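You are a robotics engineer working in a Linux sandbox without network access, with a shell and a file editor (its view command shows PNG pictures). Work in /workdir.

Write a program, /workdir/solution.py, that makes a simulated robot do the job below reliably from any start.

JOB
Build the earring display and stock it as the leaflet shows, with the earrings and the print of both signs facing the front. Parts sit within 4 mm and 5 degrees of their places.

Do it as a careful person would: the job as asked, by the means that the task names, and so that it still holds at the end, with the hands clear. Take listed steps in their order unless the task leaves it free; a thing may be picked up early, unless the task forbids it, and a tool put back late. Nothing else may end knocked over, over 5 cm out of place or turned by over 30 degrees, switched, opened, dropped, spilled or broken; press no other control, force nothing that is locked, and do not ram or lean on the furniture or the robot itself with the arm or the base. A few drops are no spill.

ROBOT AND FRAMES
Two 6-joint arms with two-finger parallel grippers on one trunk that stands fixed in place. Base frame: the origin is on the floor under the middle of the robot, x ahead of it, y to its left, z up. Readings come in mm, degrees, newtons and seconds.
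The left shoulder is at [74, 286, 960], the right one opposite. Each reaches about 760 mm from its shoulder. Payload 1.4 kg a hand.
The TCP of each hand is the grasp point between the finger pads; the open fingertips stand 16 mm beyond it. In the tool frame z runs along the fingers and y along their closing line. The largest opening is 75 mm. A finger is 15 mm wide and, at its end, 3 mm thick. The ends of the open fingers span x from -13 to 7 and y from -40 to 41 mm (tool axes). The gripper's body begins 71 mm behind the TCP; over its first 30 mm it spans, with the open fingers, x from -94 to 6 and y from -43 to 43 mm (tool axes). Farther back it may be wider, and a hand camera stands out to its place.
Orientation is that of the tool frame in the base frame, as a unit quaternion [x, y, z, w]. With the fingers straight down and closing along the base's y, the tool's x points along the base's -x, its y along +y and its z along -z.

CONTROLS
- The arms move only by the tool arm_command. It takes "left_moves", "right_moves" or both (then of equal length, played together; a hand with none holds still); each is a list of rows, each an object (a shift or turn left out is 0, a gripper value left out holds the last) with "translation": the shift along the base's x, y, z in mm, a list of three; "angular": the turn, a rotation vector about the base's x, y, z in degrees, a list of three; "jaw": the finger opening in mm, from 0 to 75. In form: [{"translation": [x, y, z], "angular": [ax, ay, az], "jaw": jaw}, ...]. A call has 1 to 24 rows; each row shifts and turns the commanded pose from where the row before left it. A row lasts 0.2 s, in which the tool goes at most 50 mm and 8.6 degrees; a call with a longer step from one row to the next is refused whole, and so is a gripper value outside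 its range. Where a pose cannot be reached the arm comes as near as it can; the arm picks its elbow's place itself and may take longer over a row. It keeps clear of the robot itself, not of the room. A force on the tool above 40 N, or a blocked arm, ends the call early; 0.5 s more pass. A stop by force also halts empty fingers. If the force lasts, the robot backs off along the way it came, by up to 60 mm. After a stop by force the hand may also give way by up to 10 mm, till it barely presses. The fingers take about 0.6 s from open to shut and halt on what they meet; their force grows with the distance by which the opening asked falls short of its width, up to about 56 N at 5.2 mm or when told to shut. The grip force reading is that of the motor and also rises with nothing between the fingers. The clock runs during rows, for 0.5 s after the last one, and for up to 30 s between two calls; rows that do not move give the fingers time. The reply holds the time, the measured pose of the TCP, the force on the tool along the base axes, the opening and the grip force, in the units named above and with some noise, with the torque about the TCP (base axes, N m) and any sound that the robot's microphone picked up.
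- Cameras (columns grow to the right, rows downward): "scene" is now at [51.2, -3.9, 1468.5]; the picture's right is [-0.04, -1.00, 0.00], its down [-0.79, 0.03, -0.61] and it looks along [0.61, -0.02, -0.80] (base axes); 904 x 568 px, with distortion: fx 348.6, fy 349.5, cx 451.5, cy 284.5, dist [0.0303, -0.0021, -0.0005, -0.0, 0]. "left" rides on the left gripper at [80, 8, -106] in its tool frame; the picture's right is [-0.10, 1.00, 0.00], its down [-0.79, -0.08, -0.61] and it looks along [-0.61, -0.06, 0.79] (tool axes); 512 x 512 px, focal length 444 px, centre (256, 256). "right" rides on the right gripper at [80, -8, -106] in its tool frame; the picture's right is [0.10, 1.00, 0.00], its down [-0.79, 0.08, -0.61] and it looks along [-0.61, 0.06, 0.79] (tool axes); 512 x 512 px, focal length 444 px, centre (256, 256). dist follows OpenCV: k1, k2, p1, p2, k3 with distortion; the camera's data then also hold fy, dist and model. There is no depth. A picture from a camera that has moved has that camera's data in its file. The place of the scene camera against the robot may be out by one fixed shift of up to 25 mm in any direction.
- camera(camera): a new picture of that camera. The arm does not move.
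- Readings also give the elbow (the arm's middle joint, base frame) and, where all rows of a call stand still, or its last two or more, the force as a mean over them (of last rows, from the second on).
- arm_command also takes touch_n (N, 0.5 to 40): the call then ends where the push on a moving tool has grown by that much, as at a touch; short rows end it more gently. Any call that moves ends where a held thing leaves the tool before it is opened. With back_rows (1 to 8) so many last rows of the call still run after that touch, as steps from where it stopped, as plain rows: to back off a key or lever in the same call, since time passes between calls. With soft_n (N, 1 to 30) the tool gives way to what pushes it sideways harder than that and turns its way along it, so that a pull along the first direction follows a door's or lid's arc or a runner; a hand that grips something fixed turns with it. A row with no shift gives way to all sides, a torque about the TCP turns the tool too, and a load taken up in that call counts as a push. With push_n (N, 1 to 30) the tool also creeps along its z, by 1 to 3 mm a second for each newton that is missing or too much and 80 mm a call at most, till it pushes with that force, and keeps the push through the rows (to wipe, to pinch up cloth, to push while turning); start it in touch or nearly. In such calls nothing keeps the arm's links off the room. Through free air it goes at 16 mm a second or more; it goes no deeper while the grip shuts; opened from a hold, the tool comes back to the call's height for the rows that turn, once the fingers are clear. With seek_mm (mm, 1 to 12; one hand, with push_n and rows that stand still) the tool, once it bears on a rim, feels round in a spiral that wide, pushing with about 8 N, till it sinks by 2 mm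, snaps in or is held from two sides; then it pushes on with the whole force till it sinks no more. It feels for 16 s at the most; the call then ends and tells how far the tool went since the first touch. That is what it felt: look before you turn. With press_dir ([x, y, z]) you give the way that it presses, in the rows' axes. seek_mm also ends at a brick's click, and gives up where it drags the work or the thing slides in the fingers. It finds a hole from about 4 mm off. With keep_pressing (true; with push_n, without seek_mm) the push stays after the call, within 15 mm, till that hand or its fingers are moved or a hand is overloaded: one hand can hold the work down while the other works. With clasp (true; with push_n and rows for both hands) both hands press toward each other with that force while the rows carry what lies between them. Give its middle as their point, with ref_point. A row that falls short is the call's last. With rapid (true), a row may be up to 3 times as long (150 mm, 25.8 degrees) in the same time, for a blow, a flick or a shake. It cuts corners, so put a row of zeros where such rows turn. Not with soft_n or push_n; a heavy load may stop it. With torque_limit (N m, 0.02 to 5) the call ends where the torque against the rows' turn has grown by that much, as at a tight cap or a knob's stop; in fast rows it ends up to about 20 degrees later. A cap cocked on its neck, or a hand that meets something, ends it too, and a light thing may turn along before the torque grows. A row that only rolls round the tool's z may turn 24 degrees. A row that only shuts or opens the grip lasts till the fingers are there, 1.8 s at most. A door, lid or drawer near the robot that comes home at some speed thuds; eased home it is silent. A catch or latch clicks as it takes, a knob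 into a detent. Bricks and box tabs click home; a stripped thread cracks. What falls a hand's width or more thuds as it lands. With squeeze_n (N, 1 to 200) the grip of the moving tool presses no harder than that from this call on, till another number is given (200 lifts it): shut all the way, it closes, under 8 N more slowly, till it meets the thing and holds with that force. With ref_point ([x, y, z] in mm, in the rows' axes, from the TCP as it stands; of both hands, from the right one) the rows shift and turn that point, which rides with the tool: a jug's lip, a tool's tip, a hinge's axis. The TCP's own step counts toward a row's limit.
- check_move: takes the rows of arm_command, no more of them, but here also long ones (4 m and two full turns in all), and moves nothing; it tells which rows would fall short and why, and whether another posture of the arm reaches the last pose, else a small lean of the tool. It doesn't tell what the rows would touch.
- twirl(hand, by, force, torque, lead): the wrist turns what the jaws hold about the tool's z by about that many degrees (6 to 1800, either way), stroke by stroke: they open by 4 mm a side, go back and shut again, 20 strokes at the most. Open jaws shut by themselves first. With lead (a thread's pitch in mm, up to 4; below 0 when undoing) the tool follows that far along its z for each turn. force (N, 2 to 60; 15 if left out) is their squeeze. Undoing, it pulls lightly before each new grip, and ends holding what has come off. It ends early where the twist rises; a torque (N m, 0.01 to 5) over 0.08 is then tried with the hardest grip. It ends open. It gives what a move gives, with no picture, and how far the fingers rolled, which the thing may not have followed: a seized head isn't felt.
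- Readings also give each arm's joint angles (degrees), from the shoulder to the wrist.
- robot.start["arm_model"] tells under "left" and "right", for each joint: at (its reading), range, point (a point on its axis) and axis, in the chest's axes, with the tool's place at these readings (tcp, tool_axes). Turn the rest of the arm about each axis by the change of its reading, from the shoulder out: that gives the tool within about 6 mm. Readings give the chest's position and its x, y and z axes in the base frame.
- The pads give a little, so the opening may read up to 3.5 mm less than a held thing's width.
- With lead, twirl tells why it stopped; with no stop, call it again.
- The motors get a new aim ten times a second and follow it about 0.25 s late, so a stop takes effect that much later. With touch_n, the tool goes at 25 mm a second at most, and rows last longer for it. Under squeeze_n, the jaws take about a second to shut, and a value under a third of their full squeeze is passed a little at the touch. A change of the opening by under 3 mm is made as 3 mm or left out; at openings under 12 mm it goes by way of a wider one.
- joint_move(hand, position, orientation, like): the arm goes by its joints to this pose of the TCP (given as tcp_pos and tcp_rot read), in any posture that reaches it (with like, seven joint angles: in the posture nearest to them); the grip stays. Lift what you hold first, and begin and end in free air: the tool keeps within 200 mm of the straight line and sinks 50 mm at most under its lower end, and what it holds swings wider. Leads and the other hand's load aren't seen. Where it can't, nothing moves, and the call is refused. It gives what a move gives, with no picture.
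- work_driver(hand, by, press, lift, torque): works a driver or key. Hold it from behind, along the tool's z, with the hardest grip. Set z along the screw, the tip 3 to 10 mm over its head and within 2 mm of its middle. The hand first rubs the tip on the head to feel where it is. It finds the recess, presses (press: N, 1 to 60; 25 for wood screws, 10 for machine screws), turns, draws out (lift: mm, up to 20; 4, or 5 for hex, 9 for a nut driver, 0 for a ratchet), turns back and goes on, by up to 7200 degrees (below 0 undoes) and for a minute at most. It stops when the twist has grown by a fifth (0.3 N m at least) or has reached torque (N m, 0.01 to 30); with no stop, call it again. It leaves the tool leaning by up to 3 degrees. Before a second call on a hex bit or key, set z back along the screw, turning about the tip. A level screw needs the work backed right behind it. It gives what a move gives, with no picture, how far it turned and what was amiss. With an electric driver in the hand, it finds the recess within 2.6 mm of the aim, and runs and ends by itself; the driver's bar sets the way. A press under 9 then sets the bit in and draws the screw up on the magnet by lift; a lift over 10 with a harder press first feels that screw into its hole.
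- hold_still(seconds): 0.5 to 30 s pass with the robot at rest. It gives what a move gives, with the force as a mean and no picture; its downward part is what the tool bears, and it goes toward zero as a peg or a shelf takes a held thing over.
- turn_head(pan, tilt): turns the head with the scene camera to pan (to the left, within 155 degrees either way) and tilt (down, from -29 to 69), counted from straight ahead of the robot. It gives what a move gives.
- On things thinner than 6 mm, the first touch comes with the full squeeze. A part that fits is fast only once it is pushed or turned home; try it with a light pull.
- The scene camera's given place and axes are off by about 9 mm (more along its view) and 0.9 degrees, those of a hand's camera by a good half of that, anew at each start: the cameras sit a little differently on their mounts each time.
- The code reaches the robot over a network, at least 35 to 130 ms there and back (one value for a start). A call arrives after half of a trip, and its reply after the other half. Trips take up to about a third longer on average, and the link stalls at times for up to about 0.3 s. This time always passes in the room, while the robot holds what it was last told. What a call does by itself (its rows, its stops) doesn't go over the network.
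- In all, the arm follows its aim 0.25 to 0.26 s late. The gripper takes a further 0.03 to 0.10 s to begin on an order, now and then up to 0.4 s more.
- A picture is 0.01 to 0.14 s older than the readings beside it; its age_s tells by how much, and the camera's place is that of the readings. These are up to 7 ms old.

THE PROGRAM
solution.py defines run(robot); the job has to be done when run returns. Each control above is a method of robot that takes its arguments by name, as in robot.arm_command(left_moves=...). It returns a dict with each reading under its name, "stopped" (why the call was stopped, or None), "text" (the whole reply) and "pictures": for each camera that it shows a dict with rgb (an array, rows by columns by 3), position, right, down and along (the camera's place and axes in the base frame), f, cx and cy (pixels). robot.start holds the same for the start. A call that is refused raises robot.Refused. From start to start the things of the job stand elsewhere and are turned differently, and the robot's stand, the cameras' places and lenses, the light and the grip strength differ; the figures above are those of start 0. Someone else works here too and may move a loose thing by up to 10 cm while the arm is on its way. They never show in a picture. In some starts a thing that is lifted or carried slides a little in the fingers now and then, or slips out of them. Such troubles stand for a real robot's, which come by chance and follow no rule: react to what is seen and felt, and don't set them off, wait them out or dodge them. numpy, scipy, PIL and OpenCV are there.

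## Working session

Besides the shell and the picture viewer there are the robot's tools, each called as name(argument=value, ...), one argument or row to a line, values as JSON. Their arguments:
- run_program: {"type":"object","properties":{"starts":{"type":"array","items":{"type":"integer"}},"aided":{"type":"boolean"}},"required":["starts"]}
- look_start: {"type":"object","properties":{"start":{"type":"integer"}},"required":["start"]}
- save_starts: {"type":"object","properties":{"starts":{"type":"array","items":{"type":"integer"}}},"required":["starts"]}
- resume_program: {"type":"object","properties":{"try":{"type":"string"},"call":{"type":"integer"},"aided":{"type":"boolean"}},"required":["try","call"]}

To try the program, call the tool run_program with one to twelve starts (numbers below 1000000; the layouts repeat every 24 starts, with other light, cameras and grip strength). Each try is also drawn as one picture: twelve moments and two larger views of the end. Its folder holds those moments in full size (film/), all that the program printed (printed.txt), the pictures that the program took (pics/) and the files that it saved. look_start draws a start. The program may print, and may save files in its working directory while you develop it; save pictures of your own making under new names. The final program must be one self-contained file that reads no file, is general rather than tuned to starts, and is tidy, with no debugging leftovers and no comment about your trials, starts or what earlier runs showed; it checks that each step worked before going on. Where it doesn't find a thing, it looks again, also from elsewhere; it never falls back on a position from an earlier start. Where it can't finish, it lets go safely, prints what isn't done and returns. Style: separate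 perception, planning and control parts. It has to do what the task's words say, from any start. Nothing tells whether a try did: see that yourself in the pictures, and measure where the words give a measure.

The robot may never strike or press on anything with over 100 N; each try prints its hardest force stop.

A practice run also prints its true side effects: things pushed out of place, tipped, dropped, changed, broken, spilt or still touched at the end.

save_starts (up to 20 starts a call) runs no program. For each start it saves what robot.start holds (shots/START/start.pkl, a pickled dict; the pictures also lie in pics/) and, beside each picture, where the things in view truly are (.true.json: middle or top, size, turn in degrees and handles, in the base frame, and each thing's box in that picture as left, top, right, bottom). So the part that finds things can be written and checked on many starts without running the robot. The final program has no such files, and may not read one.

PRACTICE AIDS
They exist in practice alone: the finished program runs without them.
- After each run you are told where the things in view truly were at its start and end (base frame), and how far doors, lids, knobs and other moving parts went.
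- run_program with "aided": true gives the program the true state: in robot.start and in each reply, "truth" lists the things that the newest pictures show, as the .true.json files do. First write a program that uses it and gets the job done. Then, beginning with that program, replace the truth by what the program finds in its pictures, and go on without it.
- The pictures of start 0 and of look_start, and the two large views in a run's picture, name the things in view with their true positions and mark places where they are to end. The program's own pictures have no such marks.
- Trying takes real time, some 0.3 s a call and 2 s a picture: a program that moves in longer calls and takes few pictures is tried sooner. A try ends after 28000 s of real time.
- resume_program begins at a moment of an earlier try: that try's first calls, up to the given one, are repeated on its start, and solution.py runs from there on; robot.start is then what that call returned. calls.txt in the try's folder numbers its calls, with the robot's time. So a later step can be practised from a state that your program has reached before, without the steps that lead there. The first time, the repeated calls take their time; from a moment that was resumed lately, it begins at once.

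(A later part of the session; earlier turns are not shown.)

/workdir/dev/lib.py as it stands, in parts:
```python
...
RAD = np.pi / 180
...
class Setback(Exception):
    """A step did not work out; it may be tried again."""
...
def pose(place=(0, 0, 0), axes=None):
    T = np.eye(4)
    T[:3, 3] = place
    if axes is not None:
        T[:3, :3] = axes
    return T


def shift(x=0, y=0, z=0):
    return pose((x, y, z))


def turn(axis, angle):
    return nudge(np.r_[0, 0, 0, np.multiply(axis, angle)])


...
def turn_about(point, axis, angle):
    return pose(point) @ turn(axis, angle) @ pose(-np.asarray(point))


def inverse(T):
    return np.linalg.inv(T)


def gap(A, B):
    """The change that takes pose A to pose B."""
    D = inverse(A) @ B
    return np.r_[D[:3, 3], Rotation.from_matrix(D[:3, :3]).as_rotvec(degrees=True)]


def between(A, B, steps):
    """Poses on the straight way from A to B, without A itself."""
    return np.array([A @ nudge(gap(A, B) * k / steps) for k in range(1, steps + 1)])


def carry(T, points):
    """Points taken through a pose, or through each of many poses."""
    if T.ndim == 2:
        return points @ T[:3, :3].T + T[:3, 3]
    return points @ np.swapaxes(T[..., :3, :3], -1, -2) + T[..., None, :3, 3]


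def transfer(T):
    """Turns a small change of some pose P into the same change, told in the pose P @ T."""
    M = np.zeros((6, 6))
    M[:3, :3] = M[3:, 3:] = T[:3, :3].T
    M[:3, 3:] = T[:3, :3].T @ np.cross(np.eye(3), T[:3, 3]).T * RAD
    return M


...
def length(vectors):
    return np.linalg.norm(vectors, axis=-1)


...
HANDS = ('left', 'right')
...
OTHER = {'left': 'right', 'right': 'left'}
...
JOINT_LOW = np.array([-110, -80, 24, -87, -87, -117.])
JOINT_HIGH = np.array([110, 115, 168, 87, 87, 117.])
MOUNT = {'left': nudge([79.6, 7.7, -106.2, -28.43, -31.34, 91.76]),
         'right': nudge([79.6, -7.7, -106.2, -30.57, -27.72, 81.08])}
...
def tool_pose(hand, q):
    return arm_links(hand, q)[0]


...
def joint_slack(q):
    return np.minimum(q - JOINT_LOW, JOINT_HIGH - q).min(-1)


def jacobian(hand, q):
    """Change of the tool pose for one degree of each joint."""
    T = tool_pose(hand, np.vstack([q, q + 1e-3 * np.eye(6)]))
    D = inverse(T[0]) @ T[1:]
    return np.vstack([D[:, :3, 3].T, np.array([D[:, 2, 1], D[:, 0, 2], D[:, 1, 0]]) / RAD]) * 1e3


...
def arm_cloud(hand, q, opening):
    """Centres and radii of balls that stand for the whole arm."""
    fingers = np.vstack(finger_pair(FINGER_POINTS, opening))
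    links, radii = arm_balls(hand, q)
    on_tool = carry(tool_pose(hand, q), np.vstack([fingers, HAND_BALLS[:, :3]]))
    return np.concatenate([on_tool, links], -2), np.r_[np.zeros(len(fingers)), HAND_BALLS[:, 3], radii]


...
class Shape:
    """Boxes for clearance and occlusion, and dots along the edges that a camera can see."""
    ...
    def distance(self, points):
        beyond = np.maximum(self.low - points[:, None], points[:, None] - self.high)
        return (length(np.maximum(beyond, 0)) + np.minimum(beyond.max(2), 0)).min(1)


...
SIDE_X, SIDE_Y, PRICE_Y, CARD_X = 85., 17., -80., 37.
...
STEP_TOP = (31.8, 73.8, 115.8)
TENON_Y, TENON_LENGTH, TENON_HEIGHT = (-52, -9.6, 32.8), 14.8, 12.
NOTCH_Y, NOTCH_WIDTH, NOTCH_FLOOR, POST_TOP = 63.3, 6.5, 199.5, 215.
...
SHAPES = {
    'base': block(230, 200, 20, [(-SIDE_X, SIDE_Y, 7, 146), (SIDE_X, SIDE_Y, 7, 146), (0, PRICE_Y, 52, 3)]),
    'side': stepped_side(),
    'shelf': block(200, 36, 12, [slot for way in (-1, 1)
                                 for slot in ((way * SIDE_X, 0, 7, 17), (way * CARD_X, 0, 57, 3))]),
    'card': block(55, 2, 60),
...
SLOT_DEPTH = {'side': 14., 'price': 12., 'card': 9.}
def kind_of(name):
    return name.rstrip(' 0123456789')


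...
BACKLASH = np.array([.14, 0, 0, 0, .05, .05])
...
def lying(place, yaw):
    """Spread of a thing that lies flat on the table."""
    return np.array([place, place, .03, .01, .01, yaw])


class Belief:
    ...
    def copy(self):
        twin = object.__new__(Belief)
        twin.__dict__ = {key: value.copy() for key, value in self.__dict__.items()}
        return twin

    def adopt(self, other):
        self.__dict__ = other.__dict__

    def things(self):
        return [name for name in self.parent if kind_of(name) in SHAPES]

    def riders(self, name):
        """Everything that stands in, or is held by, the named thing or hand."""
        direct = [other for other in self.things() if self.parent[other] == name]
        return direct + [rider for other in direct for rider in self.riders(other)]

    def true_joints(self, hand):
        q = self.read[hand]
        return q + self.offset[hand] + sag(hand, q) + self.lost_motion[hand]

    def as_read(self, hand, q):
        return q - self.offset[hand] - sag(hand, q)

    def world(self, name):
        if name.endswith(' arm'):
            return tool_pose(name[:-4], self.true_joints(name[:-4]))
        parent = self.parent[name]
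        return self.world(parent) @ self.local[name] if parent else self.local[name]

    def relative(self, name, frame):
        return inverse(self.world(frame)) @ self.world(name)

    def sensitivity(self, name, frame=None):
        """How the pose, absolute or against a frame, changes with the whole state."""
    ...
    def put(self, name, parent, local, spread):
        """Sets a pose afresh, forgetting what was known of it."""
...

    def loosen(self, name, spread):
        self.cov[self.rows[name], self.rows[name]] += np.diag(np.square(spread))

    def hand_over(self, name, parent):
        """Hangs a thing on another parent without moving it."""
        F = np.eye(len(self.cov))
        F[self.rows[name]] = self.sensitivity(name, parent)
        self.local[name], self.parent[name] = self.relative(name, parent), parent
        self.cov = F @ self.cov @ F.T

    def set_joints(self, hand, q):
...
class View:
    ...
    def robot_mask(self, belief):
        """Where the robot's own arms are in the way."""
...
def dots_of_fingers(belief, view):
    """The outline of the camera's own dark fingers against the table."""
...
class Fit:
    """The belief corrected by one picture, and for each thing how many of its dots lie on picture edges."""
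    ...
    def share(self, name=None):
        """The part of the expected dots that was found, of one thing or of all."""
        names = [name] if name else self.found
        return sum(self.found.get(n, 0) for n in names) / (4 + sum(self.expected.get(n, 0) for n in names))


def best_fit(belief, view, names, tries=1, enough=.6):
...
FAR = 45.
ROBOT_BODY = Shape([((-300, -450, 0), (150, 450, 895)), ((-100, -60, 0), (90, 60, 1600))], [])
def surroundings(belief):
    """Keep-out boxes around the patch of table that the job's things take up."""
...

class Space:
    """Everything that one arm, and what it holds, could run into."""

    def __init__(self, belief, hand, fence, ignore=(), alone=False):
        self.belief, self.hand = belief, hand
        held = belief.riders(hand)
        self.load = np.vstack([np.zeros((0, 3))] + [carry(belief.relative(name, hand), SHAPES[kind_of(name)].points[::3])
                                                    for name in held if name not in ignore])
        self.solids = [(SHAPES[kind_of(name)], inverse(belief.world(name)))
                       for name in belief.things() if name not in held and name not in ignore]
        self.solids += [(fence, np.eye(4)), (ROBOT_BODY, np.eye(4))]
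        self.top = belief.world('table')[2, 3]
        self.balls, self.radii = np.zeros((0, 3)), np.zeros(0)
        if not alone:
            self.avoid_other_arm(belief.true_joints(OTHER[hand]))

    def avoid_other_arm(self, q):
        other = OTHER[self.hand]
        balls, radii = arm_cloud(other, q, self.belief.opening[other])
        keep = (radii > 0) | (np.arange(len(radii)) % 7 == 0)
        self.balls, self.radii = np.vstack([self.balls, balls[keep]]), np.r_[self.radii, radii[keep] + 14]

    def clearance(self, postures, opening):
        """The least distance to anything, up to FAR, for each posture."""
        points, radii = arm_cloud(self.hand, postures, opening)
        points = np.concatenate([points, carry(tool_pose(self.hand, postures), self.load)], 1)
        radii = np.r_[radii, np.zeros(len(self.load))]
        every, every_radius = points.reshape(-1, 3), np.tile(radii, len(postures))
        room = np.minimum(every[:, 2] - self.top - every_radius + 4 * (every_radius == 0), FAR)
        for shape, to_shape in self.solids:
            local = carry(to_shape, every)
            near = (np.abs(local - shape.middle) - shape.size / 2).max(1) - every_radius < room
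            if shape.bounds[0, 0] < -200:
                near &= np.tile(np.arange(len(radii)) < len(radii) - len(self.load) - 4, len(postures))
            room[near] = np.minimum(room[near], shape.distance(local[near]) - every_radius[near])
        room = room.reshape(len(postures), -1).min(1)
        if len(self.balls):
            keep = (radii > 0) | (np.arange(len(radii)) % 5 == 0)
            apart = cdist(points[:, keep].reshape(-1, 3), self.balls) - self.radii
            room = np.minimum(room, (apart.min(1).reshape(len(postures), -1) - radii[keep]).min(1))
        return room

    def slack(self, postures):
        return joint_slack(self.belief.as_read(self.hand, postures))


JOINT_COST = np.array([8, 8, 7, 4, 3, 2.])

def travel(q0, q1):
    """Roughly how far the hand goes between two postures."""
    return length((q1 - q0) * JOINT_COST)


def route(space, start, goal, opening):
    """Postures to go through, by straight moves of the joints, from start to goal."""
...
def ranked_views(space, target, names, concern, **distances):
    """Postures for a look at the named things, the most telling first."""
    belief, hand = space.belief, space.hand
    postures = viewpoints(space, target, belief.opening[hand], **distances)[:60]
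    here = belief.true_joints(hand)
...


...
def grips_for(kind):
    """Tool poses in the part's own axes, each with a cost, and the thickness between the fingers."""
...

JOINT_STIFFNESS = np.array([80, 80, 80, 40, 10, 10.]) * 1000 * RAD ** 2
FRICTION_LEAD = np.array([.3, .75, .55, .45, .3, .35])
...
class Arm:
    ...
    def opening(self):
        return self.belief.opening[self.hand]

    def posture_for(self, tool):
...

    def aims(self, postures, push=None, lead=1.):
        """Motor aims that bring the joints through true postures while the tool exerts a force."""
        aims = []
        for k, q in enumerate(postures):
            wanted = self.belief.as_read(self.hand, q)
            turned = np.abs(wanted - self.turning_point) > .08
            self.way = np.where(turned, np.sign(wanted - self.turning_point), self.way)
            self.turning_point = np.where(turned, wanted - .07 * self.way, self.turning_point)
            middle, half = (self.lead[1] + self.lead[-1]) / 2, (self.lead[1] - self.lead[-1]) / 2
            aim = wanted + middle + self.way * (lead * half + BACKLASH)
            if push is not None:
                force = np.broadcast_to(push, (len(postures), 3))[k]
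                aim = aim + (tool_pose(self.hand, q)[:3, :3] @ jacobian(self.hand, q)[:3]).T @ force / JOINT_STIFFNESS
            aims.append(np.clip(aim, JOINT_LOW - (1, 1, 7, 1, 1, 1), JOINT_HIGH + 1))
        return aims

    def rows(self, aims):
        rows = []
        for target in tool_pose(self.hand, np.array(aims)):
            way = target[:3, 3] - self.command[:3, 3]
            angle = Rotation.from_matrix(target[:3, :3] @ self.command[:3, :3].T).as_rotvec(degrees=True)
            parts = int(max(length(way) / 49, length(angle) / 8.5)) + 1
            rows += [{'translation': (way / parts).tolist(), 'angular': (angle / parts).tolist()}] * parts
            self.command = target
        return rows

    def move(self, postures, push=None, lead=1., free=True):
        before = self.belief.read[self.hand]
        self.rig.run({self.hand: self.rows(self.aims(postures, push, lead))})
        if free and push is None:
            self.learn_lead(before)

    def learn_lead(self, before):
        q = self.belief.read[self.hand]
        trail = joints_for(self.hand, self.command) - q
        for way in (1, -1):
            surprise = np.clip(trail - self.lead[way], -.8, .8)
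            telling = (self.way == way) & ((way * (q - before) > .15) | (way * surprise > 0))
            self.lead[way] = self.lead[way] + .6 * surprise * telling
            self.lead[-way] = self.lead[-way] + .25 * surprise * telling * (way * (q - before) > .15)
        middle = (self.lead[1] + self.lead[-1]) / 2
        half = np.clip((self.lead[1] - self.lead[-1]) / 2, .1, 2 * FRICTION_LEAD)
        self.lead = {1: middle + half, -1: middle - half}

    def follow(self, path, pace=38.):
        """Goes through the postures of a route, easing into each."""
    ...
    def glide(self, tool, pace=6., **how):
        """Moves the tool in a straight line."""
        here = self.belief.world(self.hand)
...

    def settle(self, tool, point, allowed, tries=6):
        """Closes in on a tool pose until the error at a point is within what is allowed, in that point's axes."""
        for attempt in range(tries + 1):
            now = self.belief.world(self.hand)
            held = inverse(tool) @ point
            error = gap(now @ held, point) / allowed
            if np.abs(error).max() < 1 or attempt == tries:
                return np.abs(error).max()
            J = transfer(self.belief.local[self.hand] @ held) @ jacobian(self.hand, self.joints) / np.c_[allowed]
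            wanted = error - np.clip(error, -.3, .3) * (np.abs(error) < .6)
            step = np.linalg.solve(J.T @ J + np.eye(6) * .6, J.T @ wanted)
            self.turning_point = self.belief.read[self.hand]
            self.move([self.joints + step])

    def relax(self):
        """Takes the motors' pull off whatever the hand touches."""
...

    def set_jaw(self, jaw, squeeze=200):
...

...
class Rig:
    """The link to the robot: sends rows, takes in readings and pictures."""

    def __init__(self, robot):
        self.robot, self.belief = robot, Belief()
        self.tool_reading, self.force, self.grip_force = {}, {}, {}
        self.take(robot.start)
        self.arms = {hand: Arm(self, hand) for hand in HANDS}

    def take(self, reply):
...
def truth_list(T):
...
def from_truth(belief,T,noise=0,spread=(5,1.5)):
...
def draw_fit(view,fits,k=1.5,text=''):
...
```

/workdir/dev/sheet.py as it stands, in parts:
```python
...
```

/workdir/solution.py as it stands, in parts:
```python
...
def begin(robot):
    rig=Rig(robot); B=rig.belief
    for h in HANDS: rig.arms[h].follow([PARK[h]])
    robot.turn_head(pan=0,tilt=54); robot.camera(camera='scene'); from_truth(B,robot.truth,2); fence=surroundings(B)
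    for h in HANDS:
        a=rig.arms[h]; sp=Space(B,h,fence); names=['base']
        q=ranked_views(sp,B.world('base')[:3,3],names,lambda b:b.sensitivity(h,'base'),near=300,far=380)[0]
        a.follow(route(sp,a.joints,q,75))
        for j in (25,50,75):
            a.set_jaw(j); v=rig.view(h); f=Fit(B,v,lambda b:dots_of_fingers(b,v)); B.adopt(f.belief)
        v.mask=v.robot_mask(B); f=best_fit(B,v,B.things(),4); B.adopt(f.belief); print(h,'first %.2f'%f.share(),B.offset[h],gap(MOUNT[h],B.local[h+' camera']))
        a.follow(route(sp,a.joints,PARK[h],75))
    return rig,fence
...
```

```bash
cd /workdir/dev; python3 - <<'E'
import re
p='src/c_belief.py'; s=open(p).read()
s=s.replace('''    def loosen(self, name, spread):
        self.cov[self.rows[name], self.rows[name]] += np.diag(np.square(spread))
''','''    def loosen(self, name, spread, about=(0, 0, 0)):
        """Allows for a thing having shifted, and turned about a point of its own."""
        root = transfer(inverse(pose(about))) * spread
        self.cov[self.rows[name], self.rows[name]] += root @ root.T
''')
open(p,'w').write(s)
p='src/g_control.py'; s=open(p).read()
s=s.replace('[80, 80, 80, 40, 10, 10.]','[80, 80, 80, 20, 10, 10.]')
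a=s.index('    def aims('); b=s.index('    def rows(')
s=s[:a]+'''    def aims(self, postures, lead):
        """Motor aims that bring the joints through these true postures."""
        middle, half = (self.lead[1] + self.lead[-1]) / 2, (self.lead[1] - self.lead[-1]) / 2
        aims = []
        for wanted in self.belief.as_read(self.hand, np.array(postures)):
            turned = np.abs(wanted - self.turning_point) > .08
            self.way = np.where(turned, np.sign(wanted - self.turning_point), self.way)
            self.turning_point = np.where(turned, wanted - .07 * self.way, self.turning_point)
            aims.append(wanted + middle + self.way * lead * (half + BACKLASH))
        return np.array(aims)

    def wind_up(self, force, point, torque=(0, 0, 0)):
        """How far the aims have to lie beyond the joints for the tool to exert a force at a point, and a torque."""
        T = self.frame
        J = jacobian(self.hand, self.joints)
        torque = torque + np.cross(point - T[:3, 3], force)
        return ((T[:3, :3] @ J[:3]).T @ force + (T[:3, :3] @ J[3:]).T @ torque * RAD) / JOINT_STIFFNESS

'''+s[b:]
s=s.replace('''        for target in tool_pose(self.hand, np.array(aims)):''','''        for target in tool_pose(self.hand, np.clip(aims, JOINT_LOW - (1, 1, 7, 1, 1, 1), JOINT_HIGH + 1)):''')
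a=s.index('    def move('); b=s.index('    def learn_lead(')
s=s[:a]+'''    def move(self, postures, free=True):
        before = self.belief.read[self.hand]
        self.rig.run({self.hand: self.rows(self.aims(postures, 1))})
        if free:
            self.learn_lead(before)

    def bear(self, tools, wind_up, lead=0):
        """Moves through tool poses in touch with something, pressing on it."""
        self.rig.run({self.hand: self.rows(self.aims(self.posture_for(np.array(tools)), lead) + wind_up)})
        self.way, self.turning_point = np.zeros(6), self.belief.read[self.hand]

'''+s[b:]
s=s.replace('''        self.turning_point = self.belief.read[self.hand]
        self.move([self.joints], lead=0, free=False)
''','''        self.bear([self.belief.world(self.hand)], 0)
''')
open(p,'w').write(s)
E
cat > src/f_seats.py <<'E'
# ======================================================================================
# Planning: where each part belongs
# ======================================================================================

class Seat:
    """A part's place, given by where its two lower ends come to rest in what holds it.

    The seat's axes: x along the part, y across it, z up.
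    """

    def __init__(self, name, ends, depth, rise):
        self.name, self.kind, self.ends, self.depth, self.rise = name, kind_of(name), ends, depth, rise
        self.holders = list(dict.fromkeys(holder for holder, _ in ends))
        self.bridges = len(self.holders) == 2
        self.half = SIDE_X if self.bridges else SHAPES[self.kind].size[:2].max() / 2
        self.axes = turn(Z, 90 if self.kind == 'side' else 0)

    def frame(self, belief):
        a, b = (carry(belief.world(holder), np.array(point)) for holder, point in self.ends)
        x = (b - a) / length(b - a)
        y = np.cross(Z, x) / length(np.cross(Z, x))
        return pose((a + b) / 2, np.c_[x, y, np.cross(x, y)])

    def part(self, belief):
        """The part's pose in the seat's axes."""
        return inverse(self.frame(belief)) @ belief.world(self.name) @ self.axes

    def placed(self, belief, part=np.eye(4)):
        """The part's pose in the room, from its pose in the seat's axes."""
        return self.frame(belief) @ part @ self.axes.T

    def tip(self, end):
        return X * self.half * end

    def miss(self, belief, end):
        """How far one end of the part (-1 or 1) is from its place, in the seat's axes."""
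        holder, point = self.ends[end > 0]
        way = carry(belief.world(self.name) @ self.axes, self.tip(end)) - carry(belief.world(holder), np.array(point))
        return way @ self.frame(belief)[:3, :3]

    def tilted(self, end, place, rise):
        """A pose in the seat's axes with one end at a place and the other end higher."""
        return pose(place) @ turn_about(self.tip(end), Y, end * np.degrees(rise / 2 / self.half))

    def concern(self, belief):
        """How the two ends' misses change with the state."""
        return np.vstack([(transfer(self.axes @ pose(self.tip(end))) @ belief.sensitivity(self.name, holder))[:3]
                          * [[.6], [1], [.4]] for end, (holder, _) in zip((-1, 1), self.ends)])


def slot_seat(name, holder, x, y, rise):
    kind = kind_of(name)
    along = (Y if kind == 'side' else X) * SHAPES[kind].size[:2].max() / 2
    middle = np.array([x, y, SHAPES[kind_of(holder)].size[2] - SLOT_DEPTH[kind]])
    return Seat(name, [(holder, middle - along), (holder, middle + along)], SLOT_DEPTH[kind], rise)


def side_seat(name, way):
    return slot_seat(name, 'base', way * SIDE_X, SIDE_Y, 6)


def shelf_seat(name, sides, level):
    return Seat(name, [(side, (0, TENON_Y[level], STEP_TOP[level])) for side in sides], TENON_HEIGHT, 6)


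def card_seat(name, shelf, way):
    return slot_seat(name, shelf, way * CARD_X, 0, 6)


def price_seat():
    return slot_seat('price', 'base', 0, PRICE_Y, 6)


def header_seat(sides):
    return Seat('header', [(side, (0, NOTCH_Y, NOTCH_FLOOR)) for side in sides], POST_TOP - NOTCH_FLOOR, 7)
E
cat > src/h_skills.py <<'E'
# ======================================================================================
# Control: looking, picking and fitting
# ======================================================================================

PARKED = {'left': np.array([52, -9, 107, 72, 0, 0.]), 'right': np.array([-22, -18, 112, 76, 0, 0.])}
JAW_PLAY = 16.
STAND_OFF = 32.
UNDER_LOAD = np.array([1.2, 1.2, 1.2, .35, .35, .35])


class Hands:
    """The two arms at work: one handles a part while the other one's camera watches."""

    def __init__(self, rig, fence):
        self.rig, self.belief, self.arms, self.fence = rig, rig.belief, rig.arms, fence

    def space(self, hand, **options):
        return Space(self.belief, hand, self.fence, **options)

    def park(self, hand):
        arm = self.arms[hand]
        if travel(arm.joints, PARKED[hand]) > 40:
            arm.follow(route(self.space(hand), arm.joints, PARKED[hand], arm.opening))

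    def go(self, hand, q):
        """Takes an arm to a posture; the other arm makes way if need be."""
        arm = self.arms[hand]
        if self.space(hand).room_to_other_arm(q[None], arm.opening)[0] < 25:
            self.park(OTHER[hand])
        try:
            path = route(self.space(hand), arm.joints, q, arm.opening)
        except Setback:
            self.park(OTHER[hand])
            path = route(self.space(hand), arm.joints, q, arm.opening)
        arm.follow(path)

    def family(self, name):
        """The thing that stands on the table or is in a hand, with all that rides on it."""
        while self.belief.parent[name] not in ('table', *HANDS):
            name = self.belief.parent[name]
        return [name] + self.belief.riders(name)

    def look(self, hand, *subjects):
        """Corrects the belief by a picture, if that shows the subjects about where they are expected."""
        names = list(dict.fromkeys(name for subject in subjects for name in self.family(subject)))
        view = self.rig.view(hand)
        fit = best_fit(self.belief, view, names, 3)
        good = fit.share() > .35 and all(fit.share(name) > .25 for name in subjects if fit.expected.get(name, 0) > 20)
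        self.note(view, fit, subjects, good)
        if good:
            self.belief.adopt(fit.belief)
        return good

    def note(self, *args):
        pass

    def choose_grip(self, name, goals, hands):
        """The hand and grip that suit best both where the thing is and at the goal poses."""
        grips, thickness = grips_for(kind_of(name))
        poses, costs = np.array([grip for grip, _ in grips]), np.array([cost for _, cost in grips])
        back, here = shift(z=-STAND_OFF), self.belief.world(name)
        choices = []
        for hand in hands:
            arm, cost = self.arms[hand], costs.copy()
            stages = [(here @ poses, JAW_PLAY), (here @ poses @ back, JAW_PLAY), (shift(z=35) @ here @ poses, 0),
                      *[(goal @ poses, 0) for goal in goals], (goals[-1] @ poses @ back, JAW_PLAY)]
            space = self.space(hand, alone=True, ignore=[name])
            own = Space.of_one(self.belief, hand, name)
            for k, (tools, play) in enumerate(stages):
                postures = arm.posture_for(tools)
                slack = space.slack(postures)
                cost += np.where(slack > 2, 2 / slack.clip(2), np.inf)
                able = np.isfinite(cost)
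                if able.any():
                    room = space.clearance(postures[able], thickness + play)
                    if k < 2:
                        room = np.minimum(room, own.clearance(postures[able], thickness + play))
                    cost[able] += np.where(room > 3.5, 3 / room.clip(3.5), np.inf)
            choices.append((cost.min(), hand, poses[cost.argmin()]))
        cost, hand, grip = min(choices, key=lambda choice: choice[0])
        if not np.isfinite(cost):
            raise Setback(f'no grip on the {name} is in reach')
        return hand, grip

    def pick(self, name, hand, grip):
        arm, belief = self.arms[hand], self.belief
        thickness = grips_for(kind_of(name))[1]
        arm.set_jaw(thickness + JAW_PLAY)
        self.go(hand, arm.posture_for(belief.world(name) @ grip @ shift(z=-STAND_OFF)))
        belief.loosen(self.family(name)[0], lying(2, .8))
        for stand_off in (STAND_OFF - 8, 0):
            if not self.look(hand, name):
                raise Setback(f'the {name} is not where it was')
            tool = belief.world(name) @ grip @ shift(z=-stand_off)
            arm.glide(tool)
            arm.settle(tool, tool @ shift(z=8), np.array([1.5, 1.2, 1.2, 1, 1, 1]), 3)
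        self.look(hand, name)
        arm.set_jaw(0)
        self.say('closed', arm.opening, self.rig.grip_force[hand], gap(grip, belief.relative(hand, name)))
        self.take_in_hand(name, hand)
        arm.relax()
        arm.glide(shift(z=30) @ belief.world(hand), 5, free=False)
        if not self.look(hand, name):
            raise Setback(f'the {name} is not in the hand')
        self.say('held', arm.opening, gap(grip, belief.relative(hand, name)))

    def take_in_hand(self, name, hand):
        """The closing pads have centred the thing and turned it parallel to themselves."""
        belief = self.belief
        across = X if kind_of(name) == 'side' else Y
        local = belief.relative(name, hand)
        normal = local[:3, :3] @ across
        local = turn(np.cross(normal, Y) * np.sign(normal[1]), 1 / RAD) @ local
        local = shift(y=-local[1, 3]) @ local
        belief.put(name, hand, local, np.zeros(6))
        belief.loosen(name, np.r_[1.2 - .9 * across, .5 + .7 * across], inverse(local)[:3, 3])

    def watch(self, hand, seat, tools):
        """Brings the other hand's camera to where it tells most about the part over its seat."""
        watcher, arm = OTHER[hand], self.arms[hand]
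        postures = arm.posture_for(np.array(tools))
        later = self.belief.copy()
        later.set_joints(hand, later.as_read(hand, postures[-1]))
        later.loosen(hand, UNDER_LOAD)
        space = Space(later, watcher, self.fence)
        for q in postures[:-1]:
            space.avoid_other_arm(q)
        target = seat.frame(self.belief)[:3, 3] + Z * seat.depth
        for q in ranked_views(space, target, [seat.name] + self.family(seat.holders[0]), seat.concern)[:4]:
            try:
                return self.arms[watcher].follow(route(self.space(watcher), self.arms[watcher].joints, q,
                                                       self.arms[watcher].opening))
            except Setback:
                pass
        raise Setback(f'no view of the place for the {seat.name}')

    def tool_for(self, hand, seat, part):
        return seat.placed(self.belief, part) @ inverse(self.belief.local[seat.name])

    def let_go(self, name, hand, parent):
        arm, belief = self.arms[hand], self.belief
        arm.relax()
        belief.hand_over(name, parent)
        arm.set_jaw(grips_for(kind_of(name))[1] + JAW_PLAY)
        arm.glide(belief.world(hand) @ shift(z=-STAND_OFF), free=False)
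E
python3 - <<'E'
p='/workdir/dev/src/f_planning.py'; s=open(p).read()
a=s.index('class Space:'); b=s.index('JOINT_COST')
s=s[:a]+'''class Space:
    """Everything that one arm, and what it holds, could run into."""

    def __init__(self, belief, hand, fence, ignore=(), alone=False):
        self.belief, self.hand = belief, hand
        held = belief.riders(hand)
        self.load = np.vstack([np.zeros((0, 3))] + [carry(belief.relative(name, hand), SHAPES[kind_of(name)].points[::3])
                                                    for name in held if name not in ignore])
        self.solids = [(SHAPES[kind_of(name)], inverse(belief.world(name)))
                       for name in belief.things() if name not in held and name not in ignore]
        self.solids += [(fence, np.eye(4)), (ROBOT_BODY, np.eye(4))]
        self.top = belief.world('table')[2, 3]
        self.balls, self.radii = np.zeros((0, 3)), np.zeros(0)
        if not alone:
            self.avoid_other_arm(belief.true_joints(OTHER[hand]))

    @staticmethod
    def of_one(belief, hand, name):
        space = Space(belief, hand, ROBOT_BODY, alone=True)
        space.solids = [(SHAPES[kind_of(name)], inverse(belief.world(name)))]
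        return space

    def avoid_other_arm(self, q):
        other = OTHER[self.hand]
        balls, radii = arm_cloud(other, q, self.belief.opening[other])
        keep = (radii > 0) | (np.arange(len(radii)) % 7 == 0)
        self.balls, self.radii = np.vstack([self.balls, balls[keep]]), np.r_[self.radii, radii[keep] + 14]

    def cloud(self, postures, opening):
        points, radii = arm_cloud(self.hand, postures, opening)
        return (np.concatenate([carry(tool_pose(self.hand, postures), self.load), points], 1),
                np.r_[np.zeros(len(self.load)), radii])

    def room_to_other_arm(self, postures, opening):
        points, radii = self.cloud(postures, opening)
        keep = (radii > 0) | (np.arange(len(radii)) % 5 == 0)
        apart = cdist(points[:, keep].reshape(-1, 3), self.balls) - self.radii
        return (apart.min(1, initial=FAR + 60).reshape(len(postures), -1) - radii[keep]).min(1)

    def clearance(self, postures, opening):
        """The least distance to anything, up to FAR, for each posture."""
        points, radii = self.cloud(postures, opening)
        every, every_radius = points.reshape(-1, 3), np.tile(radii, len(postures))
        room = np.minimum(every[:, 2] - self.top - every_radius + 4 * (every_radius == 0), FAR)
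        for shape, to_shape in self.solids:
            local = carry(to_shape, every)
            near = (np.abs(local - shape.middle) - shape.size / 2).max(1) - every_radius < room
            if shape is ROBOT_BODY:
                near &= np.tile(np.arange(len(radii)) < len(radii) - 4, len(postures))
            room[near] = np.minimum(room[near], shape.distance(local[near]) - every_radius[near])
        room = room.reshape(len(postures), -1).min(1)
        return np.minimum(room, self.room_to_other_arm(postures, opening)) if len(self.balls) else room

    def slack(self, postures):
        return joint_slack(self.belief.as_read(self.hand, postures))


'''+s[b:]
open(p,'w').write(s)
E
cat > rec.py <<'E'
import base64,zlib
class Recorder:
    def __init__(s,robot,n=0): s.r=robot; s.start=robot.start; s.Refused=robot.Refused; s.log=[]; s.n=n; s.truth=robot.start.get('truth'); s.t=robot.start.get('time',0)
    def __getattr__(s,name):
        def call(**kw):
            r=getattr(s.r,name)(**kw); s.n+=1; s.t=r.get('time',s.t)
            if r.get('truth') is not None: s.truth=r['truth']
            s.log.append((s.n,name,kw,{k:({c:{a:b for a,b in p.items() if a!='rgb'} for c,p in v.items()} if k=='pictures' else v) for k,v in r.items()})); return r
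        return call
    def save(s): pickle.dump(s.log,open('log.pkl','wb'))
def true_of(rob,kind): return [(t['centre'],t['yaw'],t['tilt']) for k,t in truth_list(rob.truth) if k==kind]
def fmt(a): return ' '.join(('%.2f'%x if isinstance(x,float) else np.array2string(x,precision=1,separator=',').replace(' ','') if isinstance(x,np.ndarray) else str(x)) for x in a)
def _say(self,*a): print(self.rig.robot.n,fmt(a))
def _note(self,view,fit,subjects,good):
    n=self.rig.robot.n; t='%s %.2f s%.1f %s %s'%(view.camera,fit.share(),fit.surprise,' '.join('%s=%.2f/%d'%(k,fit.share(k),fit.expected.get(k,0)) for k in subjects),'' if good else 'BAD')
    print(n,'  look',t); cv2.imwrite('fit%04d.jpg'%n,draw_fit(view,[fit],1.5,'%d %s'%(n,t))[:,:,::-1]); pickle.dump(self.belief.__dict__,open('b%04d.pkl'%n,'wb'))
Hands.say=_say; Hands.note=_note
def checkpoint(H,**extra):
    n=H.rig.robot.n; print('checkpoint',n,'t=%.0f'%H.rig.robot.t,extra.get('step',''))
    pickle.dump(dict(n=n,belief=H.belief.__dict__,arms={h:{k:v for k,v in a.__dict__.items() if k not in('rig','belief')} for h,a in H.arms.items()},fence=np.stack([H.fence.low,H.fence.high],1),extra=extra),open('ck%04d.pkl'%n,'wb'))
RESUME=None
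def restore(robot):
    d=pickle.loads(zlib.decompress(base64.b64decode(RESUME))); robot.n=d['n']; rig=Rig(robot); rig.belief.__dict__=d['belief']
    for h,a in rig.arms.items(): a.__dict__.update(d['arms'][h])
    return Hands(rig,Shape(d['fence'],[])),d['extra']
def begin(robot):
    if RESUME: return restore(robot)
    rig=Rig(robot); B=rig.belief
    for h in HANDS: rig.arms[h].follow([PARKED[h]])
    robot.turn_head(pan=0,tilt=54); robot.camera(camera='scene'); from_truth(B,robot.truth,2); H=Hands(rig,surroundings(B))
    for h in HANDS:
        a=rig.arms[h]
        H.go(h,ranked_views(H.space(h),B.world('base')[:3,3],['base'],lambda b:b.sensitivity(h,'base'),near=300,far=380)[0])
        for j in (25,50,75):
            a.set_jaw(j); v=rig.view(h); f=Fit(B,v,lambda b:dots_of_fingers(b,v)); B.adopt(f.belief)
        v.mask=v.robot_mask(B); f=best_fit(B,v,['base'],4); B.adopt(f.belief); print(h,'first %.2f'%f.share(),B.offset[h],gap(MOUNT[h],B.local[h+' camera']))
        H.park(h)
    checkpoint(H); return H,{}
def run(robot):
    robot=Recorder(robot)
    try: go(robot)
    finally: robot.save()
E
cat > build.py <<'E'
import sys,glob,os,base64,zlib
d=os.path.dirname(os.path.abspath(__file__))
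s='\n\n'.join(open(f).read() for f in sorted(glob.glob(d+'/src/*.py')))
open(d+'/lib.py','w').write(s+'\n\n'+open(d+'/dv.py').read())
def part(f): return 'RESUME=%r\n'%base64.b64encode(zlib.compress(open(f,'rb').read())) if f.endswith('.pkl') else open(d+'/'+f).read()
if len(sys.argv)>1: open(d+'/../solution.py','w').write('\n\n'.join([s]+[part(f) for f in sys.argv[1:] if f!='final']))
E
cat > e7.py <<'E'
def go(robot):
    H,ex=begin(robot); B=H.belief
    seat=side_seat('side 1',1); end=-1
    low=seat.tilted(end,(8,-1.5,seat.depth+2.5),seat.rise); high=shift(z=25)@low
    if not ex:
        h,grip=H.choose_grip('side 1',[seat.placed(B,high),seat.placed(B,low),seat.placed(B)],HANDS); print(h,grip.round(2))
        H.pick('side 1',h,grip); a=H.arms[h]
        H.go(h,a.posture_for(H.tool_for(h,seat,high)))
        H.watch(h,seat,[H.tool_for(h,seat,p) for p in (high,np.eye(4),low)])
        checkpoint(H,h=h)
    else: h=ex['h']; a=H.arms[h]
    def st(tag): H.say(tag,seat.miss(B,-1),seat.miss(B,1),gap(np.eye(4),seat.part(B))[3:],'F',H.rig.force[h])
    def lk(both=False):
        H.look(OTHER[h],seat.name,'base'); st('seen')
        if both: H.look(h,seat.name,'base'); st('own')
    st('high'); lk(True)
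    for k in range(2):
        T=H.tool_for(h,seat,low); a.glide(T); r=a.settle(T,seat.frame(B)@low@pose(seat.tip(end)),np.array([1.5,.6,1,1,.7,.4]),4); st('low %.1f'%r); lk(True)
    S=seat.frame(B); P=lambda:carry(B.world(seat.name)@seat.axes,seat.tip(end))
    T0=shift(z=-3)@B.world(h)
    a.bear([T0]*2,a.wind_up(-5*Z,P())); st('press'); B.loosen(h,UNDER_LOAD); lk()
    for k in range(1,7):
        if seat.miss(B,end)[2]<seat.depth-2.5: break
        a.bear([pose(S[:3,1]*1.*k)@T0]*2,a.wind_up(-5*Z+S[:3,1]*min(k,3)*.7,P())); st('sweep %d'%k); B.loosen(h,UNDER_LOAD*.5); lk()
    if seat.miss(B,end)[2]<seat.depth-2.5:
        now=seat.part(B); 
        for goal in (seat.tilted(end,(-3,0,seat.depth-7),seat.rise),seat.tilted(end,(-3,0,seat.depth-8),0),shift(0,0,0)):
            a.bear(between(B.world(h),H.tool_for(h,seat,goal),4),a.wind_up(-4*Z,B.world(seat.name)[:3,3])); st('down'); B.loosen(h,UNDER_LOAD); B.loosen('base',lying(.3,.1)); lk()
        a.relax(); st('relax'); B.loosen(h,UNDER_LOAD); lk()
        H.let_go(seat.name,h,'base'); B.loosen(seat.name,[.4,.8,2,.5,2,.2]); lk(True); print(true_of(robot,'side'),true_of(robot,'base'))
E
python3 build.py dv.py rec.py e7.py; python3 -c "
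import lib"
```

```text
(no output)
```

run_program(
  starts=[13],
  aided=true,
)

```text
start 13: the program ran to its end; ended at 75 s after 66 calls; force stops 0; side effects: ed side is still touched; picture: runs/011_start13/film.png
truly, at the start (base frame, mm): display base middle [489.0, -98.0, 750.0], turned -89.0 degrees; stepped side middle [671.0, 199.0, 851.0], turned -116.0 degrees; stepped side middle [636.0, 127.0, 851.0], turned -116.0 degrees; display shelf middle [332.0, 155.0, 746.0], turned -98.0 degrees; display shelf middle [480.0, 220.0, 746.0], turned -78.0 degrees; display shelf middle [344.0, -65.0, 746.0], turned -93.0 degrees; pink earring card middle [444.0, -361.0, 774.0], turned -91.0 degrees; teal earring card middle [375.0, -273.0, 774.0], turned -91.0 degrees; white earring card middle [442.0, -448.0, 774.0], turned -91.0 degrees; pink earring card middle [372.0, -447.0, 774.0], turned -91.0 degrees; teal earring card middle [445.0, -274.0, 774.0], turned -91.0 degrees; white earring card middle [374.0, -360.0, 774.0], turned -91.0 degrees; header sign middle [585.0, -363.0, 766.0], turned -91.0 degrees; price sign middle [515.0, -362.0, 765.0], turned -91.0 degrees; card rest middle [480.0, -362.0, 749.0], turned -91.0 degrees
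truly, at the end (base frame, mm): display base middle [489.0, -98.0, 750.0], turned -89.0 degrees; stepped side middle [509.0, -163.0, 867.0], turned -85.0 degrees; stepped side middle [634.0, 128.0, 851.0], turned -115.0 degrees; display shelf middle [332.0, 155.0, 746.0], turned -98.0 degrees; display shelf middle [480.0, 220.0, 746.0], turned -78.0 degrees; display shelf middle [344.0, -65.0, 746.0], turned -93.0 degrees; pink earring card middle [444.0, -361.0, 774.0], turned -91.0 degrees; teal earring card middle [375.0, -273.0, 774.0], turned -91.0 degrees; white earring card middle [442.0, -448.0, 774.0], turned -91.0 degrees; pink earring card middle [372.0, -447.0, 774.0], turned -91.0 degrees; teal earring card middle [445.0, -274.0, 774.0], turned -91.0 degrees; white earring card middle [374.0, -360.0, 774.0], turned -91.0 degrees; header sign middle [585.0, -363.0, 766.0], turned -91.0 degrees; price sign middle [515.0, -362.0, 765.0], turned -91.0 degrees; card rest middle [480.0, -362.0, 749.0], turned -91.0 degrees; earring display leaflet middle [798.0, -168.0, 873.0], turned -86.0 degrees
h [7.1,-3.,42.2] [6.9,-3.9,47.6] [-0.4,-2.1,-0.4] F [1.,0.4,0.6]
36   look right 0.85 s3.6 side 1=0.86/110 base=0.84/255 
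36 seen [13.3,1.7,40.6] [13.2,-0.1,45.7] [0.2,-2.,-0.7] F [1.,0.4,0.6]
37   look left 0.73 s1.4 side 1=0.73/53 base=0.27/2 
37 own [13.2,1.5,40.7] [13.1,-0.3,46.] [0.1,-2.1,-0.7] F [1.,0.4,0.6]
40 low 0.3 [7.5,-1.3,16.6] [7.4,-1.5,22.5] [0.2,-2.4,-0.1] F [4.,-7.4,-0.8]
41   look right 0.82 s2.2 side 1=0.82/113 base=0.80/179 
41 seen [7.7,-0.9,15.3] [7.6,-1.4,21.] [0.3,-2.2,-0.2] F [4.,-7.4,-0.8]
42   look left 0.63 s1.4 side 1=0.63/53 base=0.60/52 
42 own [7.5,-1.2,15.5] [7.4,-1.5,21.1] [0.3,-2.2,-0.1] F [4.,-7.4,-0.8]
47 low 5.0 [5.8,1.5,16.6] [5.8,1.4,20.9] [0.8,-1.7,-0.1] F [-5.7,9.7,-0.9]
48   look right 0.83 s1.9 side 1=0.86/112 base=0.80/184 
48 seen [6.3,1.4,16.4] [6.3,0.7,20.4] [0.8,-1.6,-0.3] F [-5.7,9.7,-0.9]
49   look left 0.62 s1.5 side 1=0.63/53 base=0.56/39 
49 own [6.5,1.8,16.2] [6.5,1.,20.] [1.,-1.5,-0.3] F [-5.7,9.7,-0.9]
50 press [6.4,2.3,9.2] [6.4,1.6,13.] [1.1,-1.5,-0.2] F [2.,-5.6,4.6]
51   look right 0.81 s3.4 side 1=0.83/78 base=0.78/161 
51 seen [5.9,4.2,12.1] [5.9,2.6,13.6] [1.3,-0.6,-0.6] F [2.,-5.6,4.6]
52 sweep 1 [8.4,5.2,10.] [8.3,5.,14.8] [1.6,-1.9,-0.1] F [0.6,-2.4,4.3]
53   look right 0.80 s4.8 side 1=0.77/79 base=0.79/164 
53 seen [6.8,5.2,11.3] [6.7,3.4,13.8] [1.8,-1.,-0.7] F [0.6,-2.4,4.3]
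54 down [5.8,2.,8.7] [5.5,3.1,17.5] [0.3,-3.5,0.5] F [5.6,-7.8,4.2]
55   look right 0.73 s3.7 side 1=0.57/82 base=0.80/159 
55 seen [5.1,1.6,9.6] [4.9,4.2,15.6] [1.2,-2.4,1.1] F [5.6,-7.8,4.2]
56 down [4.6,0.4,8.8] [4.4,2.9,14.9] [0.6,-2.4,1.] F [3.1,-5.6,5.1]
57   look right 0.75 s2.4 side 1=0.63/78 base=0.79/161 
57 seen [4.4,0.6,10.2] [4.3,4.6,14.8] [1.1,-1.8,1.6] F [3.1,-5.6,5.1]
58 down [6.1,1.2,9.2] [5.9,5.1,15.5] [0.6,-2.5,1.5] F [1.9,-5.,7.2]
59   look right 0.76 s2.2 side 1=0.63/79 base=0.80/160 
59 seen [4.6,0.9,10.] [4.5,4.9,14.6] [1.1,-1.8,1.6] F [1.9,-5.,7.2]
60 relax [6.,1.8,12.3] [5.8,6.7,18.3] [1.1,-2.3,2.] F [3.5,-6.1,0.3]
61   look right 0.75 s2.6 side 1=0.65/85 base=0.79/166 
61 seen [4.8,0.4,10.6] [4.6,5.,15.4] [1.2,-1.9,1.9] F [3.5,-6.1,0.3]
65   look right 0.50 s2.9 side 1=0.29/129 base=0.67/149 
65 seen [4.5,0.9,11.9] [4.3,5.8,18.] [1.7,-2.4,2.] F [5.2,-8.5,-1.7]
66   look left 0.32 s1.7 side 1=0.21/139 base=0.55/55 BAD
66 own [4.5,0.9,11.9] [4.3,5.8,18.] [1.7,-2.4,2.] F [5.2,-8.5,-1.7]
[([509.0, -163.0, 867.0], -85.0, 9), ([634.0, 128.0, 851.0], -115.0, 0)] [([489.0, -98.0, 750.0], -89.0, 0)]
```

```bash
cd /workdir/runs/011_start13; head -45 printed.txt | cut -c1-170; python3 ../../dev/sheet.py /tmp/s.png 3 0.75 0 fit0022.jpg fit0028.jpg fit0032.jpg fit0041.jpg fit0051.jpg fit0059.jpg 2>&1 | tail -1; ls fit*
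```

```text
left first 0.78 [-0.12  0.67 -0.41  2.88  2.48 -0.98] [ 2.28 -2.87  5.16 -0.03  0.45 -0.1 ]
right first 0.82 [ 0.4   0.15  0.36  0.83  0.16 -2.45] [ 3.52 -0.17 -4.17  0.01 -0.25 -0.15]
checkpoint 20 t=31 
left [[ 0.   -1.   -0.    0.  ]
 [-0.5  -0.    0.87 -2.99]
 [-0.87 -0.   -0.5  64.7 ]
 [ 0.    0.    0.    1.  ]]
23   look left 0.75 s3.2 side 1=0.60/83 
26   look left 0.76 s2.0 side 1=0.67/119 
28   look left 0.75 s1.7 side 1=0.68/107 
29 closed 5.40 50.00 [-0.4,0.9,-0.1,-0.1,0.2,0.2]
32   look left 0.77 s0.5 side 1=0.77/53 
32 held 5.40 [-0.6,0.,0.2,-0.1,-0.,0.1]
checkpoint 35 t=55 
35 high [7.1,-3.,42.2] [6.9,-3.9,47.6] [-0.4,-2.1,-0.4] F [1.,0.4,0.6]
36   look right 0.85 s3.6 side 1=0.86/110 base=0.84/255 
36 seen [13.3,1.7,40.6] [13.2,-0.1,45.7] [0.2,-2.,-0.7] F [1.,0.4,0.6]
37   look left 0.73 s1.4 side 1=0.73/53 base=0.27/2 
37 own [13.2,1.5,40.7] [13.1,-0.3,46.] [0.1,-2.1,-0.7] F [1.,0.4,0.6]
40 low 0.3 [7.5,-1.3,16.6] [7.4,-1.5,22.5] [0.2,-2.4,-0.1] F [4.,-7.4,-0.8]
41   look right 0.82 s2.2 side 1=0.82/113 base=0.80/179 
41 seen [7.7,-0.9,15.3] [7.6,-1.4,21.] [0.3,-2.2,-0.2] F [4.,-7.4,-0.8]
42   look left 0.63 s1.4 side 1=0.63/53 base=0.60/52 
42 own [7.5,-1.2,15.5] [7.4,-1.5,21.1] [0.3,-2.2,-0.1] F [4.,-7.4,-0.8]
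47 low 5.0 [5.8,1.5,16.6] [5.8,1.4,20.9] [0.8,-1.7,-0.1] F [-5.7,9.7,-0.9]
48   look right 0.83 s1.9 side 1=0.86/112 base=0.80/184 
48 seen [6.3,1.4,16.4] [6.3,0.7,20.4] [0.8,-1.6,-0.3] F [-5.7,9.7,-0.9]
49   look left 0.62 s1.5 side 1=0.63/53 base=0.56/39 
49 own [6.5,1.8,16.2] [6.5,1.,20.] [1.,-1.5,-0.3] F [-5.7,9.7,-0.9]
50 press [6.4,2.3,9.2] [6.4,1.6,13.] [1.1,-1.5,-0.2] F [2.,-5.6,4.6]
51   look right 0.81 s3.4 side 1=0.83/78 base=0.78/161 
51 seen [5.9,4.2,12.1] [5.9,2.6,13.6] [1.3,-0.6,-0.6] F [2.,-5.6,4.6]
52 sweep 1 [8.4,5.2,10.] [8.3,5.,14.8] [1.6,-1.9,-0.1] F [0.6,-2.4,4.3]
53   look right 0.80 s4.8 side 1=0.77/79 base=0.79/164 
53 seen [6.8,5.2,11.3] [6.7,3.4,13.8] [1.8,-1.,-0.7] F [0.6,-2.4,4.3]
54 down [5.8,2.,8.7] [5.5,3.1,17.5] [0.3,-3.5,0.5] F [5.6,-7.8,4.2]
55   look right 0.73 s3.7 side 1=0.57/82 base=0.80/159 
55 seen [5.1,1.6,9.6] [4.9,4.2,15.6] [1.2,-2.4,1.1] F [5.6,-7.8,4.2]
56 down [4.6,0.4,8.8] [4.4,2.9,14.9] [0.6,-2.4,1.] F [3.1,-5.6,5.1]
57   look right 0.75 s2.4 side 1=0.63/78 base=0.79/161 
57 seen [4.4,0.6,10.2] [4.3,4.6,14.8] [1.1,-1.8,1.6] F [3.1,-5.6,5.1]
58 down [6.1,1.2,9.2] [5.9,5.1,15.5] [0.6,-2.5,1.5] F [1.9,-5.,7.2]
59   look right 0.76 s2.2 side 1=0.63/79 base=0.80/160 
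59 seen [4.6,0.9,10.] [4.5,4.9,14.6] [1.1,-1.8,1.6] F [1.9,-5.,7.2]
60 relax [6.,1.8,12.3] [5.8,6.7,18.3] [1.1,-2.3,2.] F [3.5,-6.1,0.3]
FileNotFoundError: [Errno 2] No such file or directory: 'fit0022.jpg'
fit0023.jpg
fit0026.jpg
fit0028.jpg
fit0032.jpg
fit0036.jpg
fit0037.jpg
fit0041.jpg
fit0042.jpg
fit0048.jpg
fit0049.jpg
fit0051.jpg
fit0053.jpg
fit0055.jpg
fit0057.jpg
fit0059.jpg
fit0061.jpg
fit0065.jpg
fit0066.jpg
```

```bash
cd /workdir/runs/011_start13; python3 ../../dev/sheet.py /tmp/s.png 3 0.75 0 fit0023.jpg fit0032.jpg fit0041.jpg fit0051.jpg fit0059.jpg fit0065.jpg 2>&1 | tail -1
```

```text
(no output)
```

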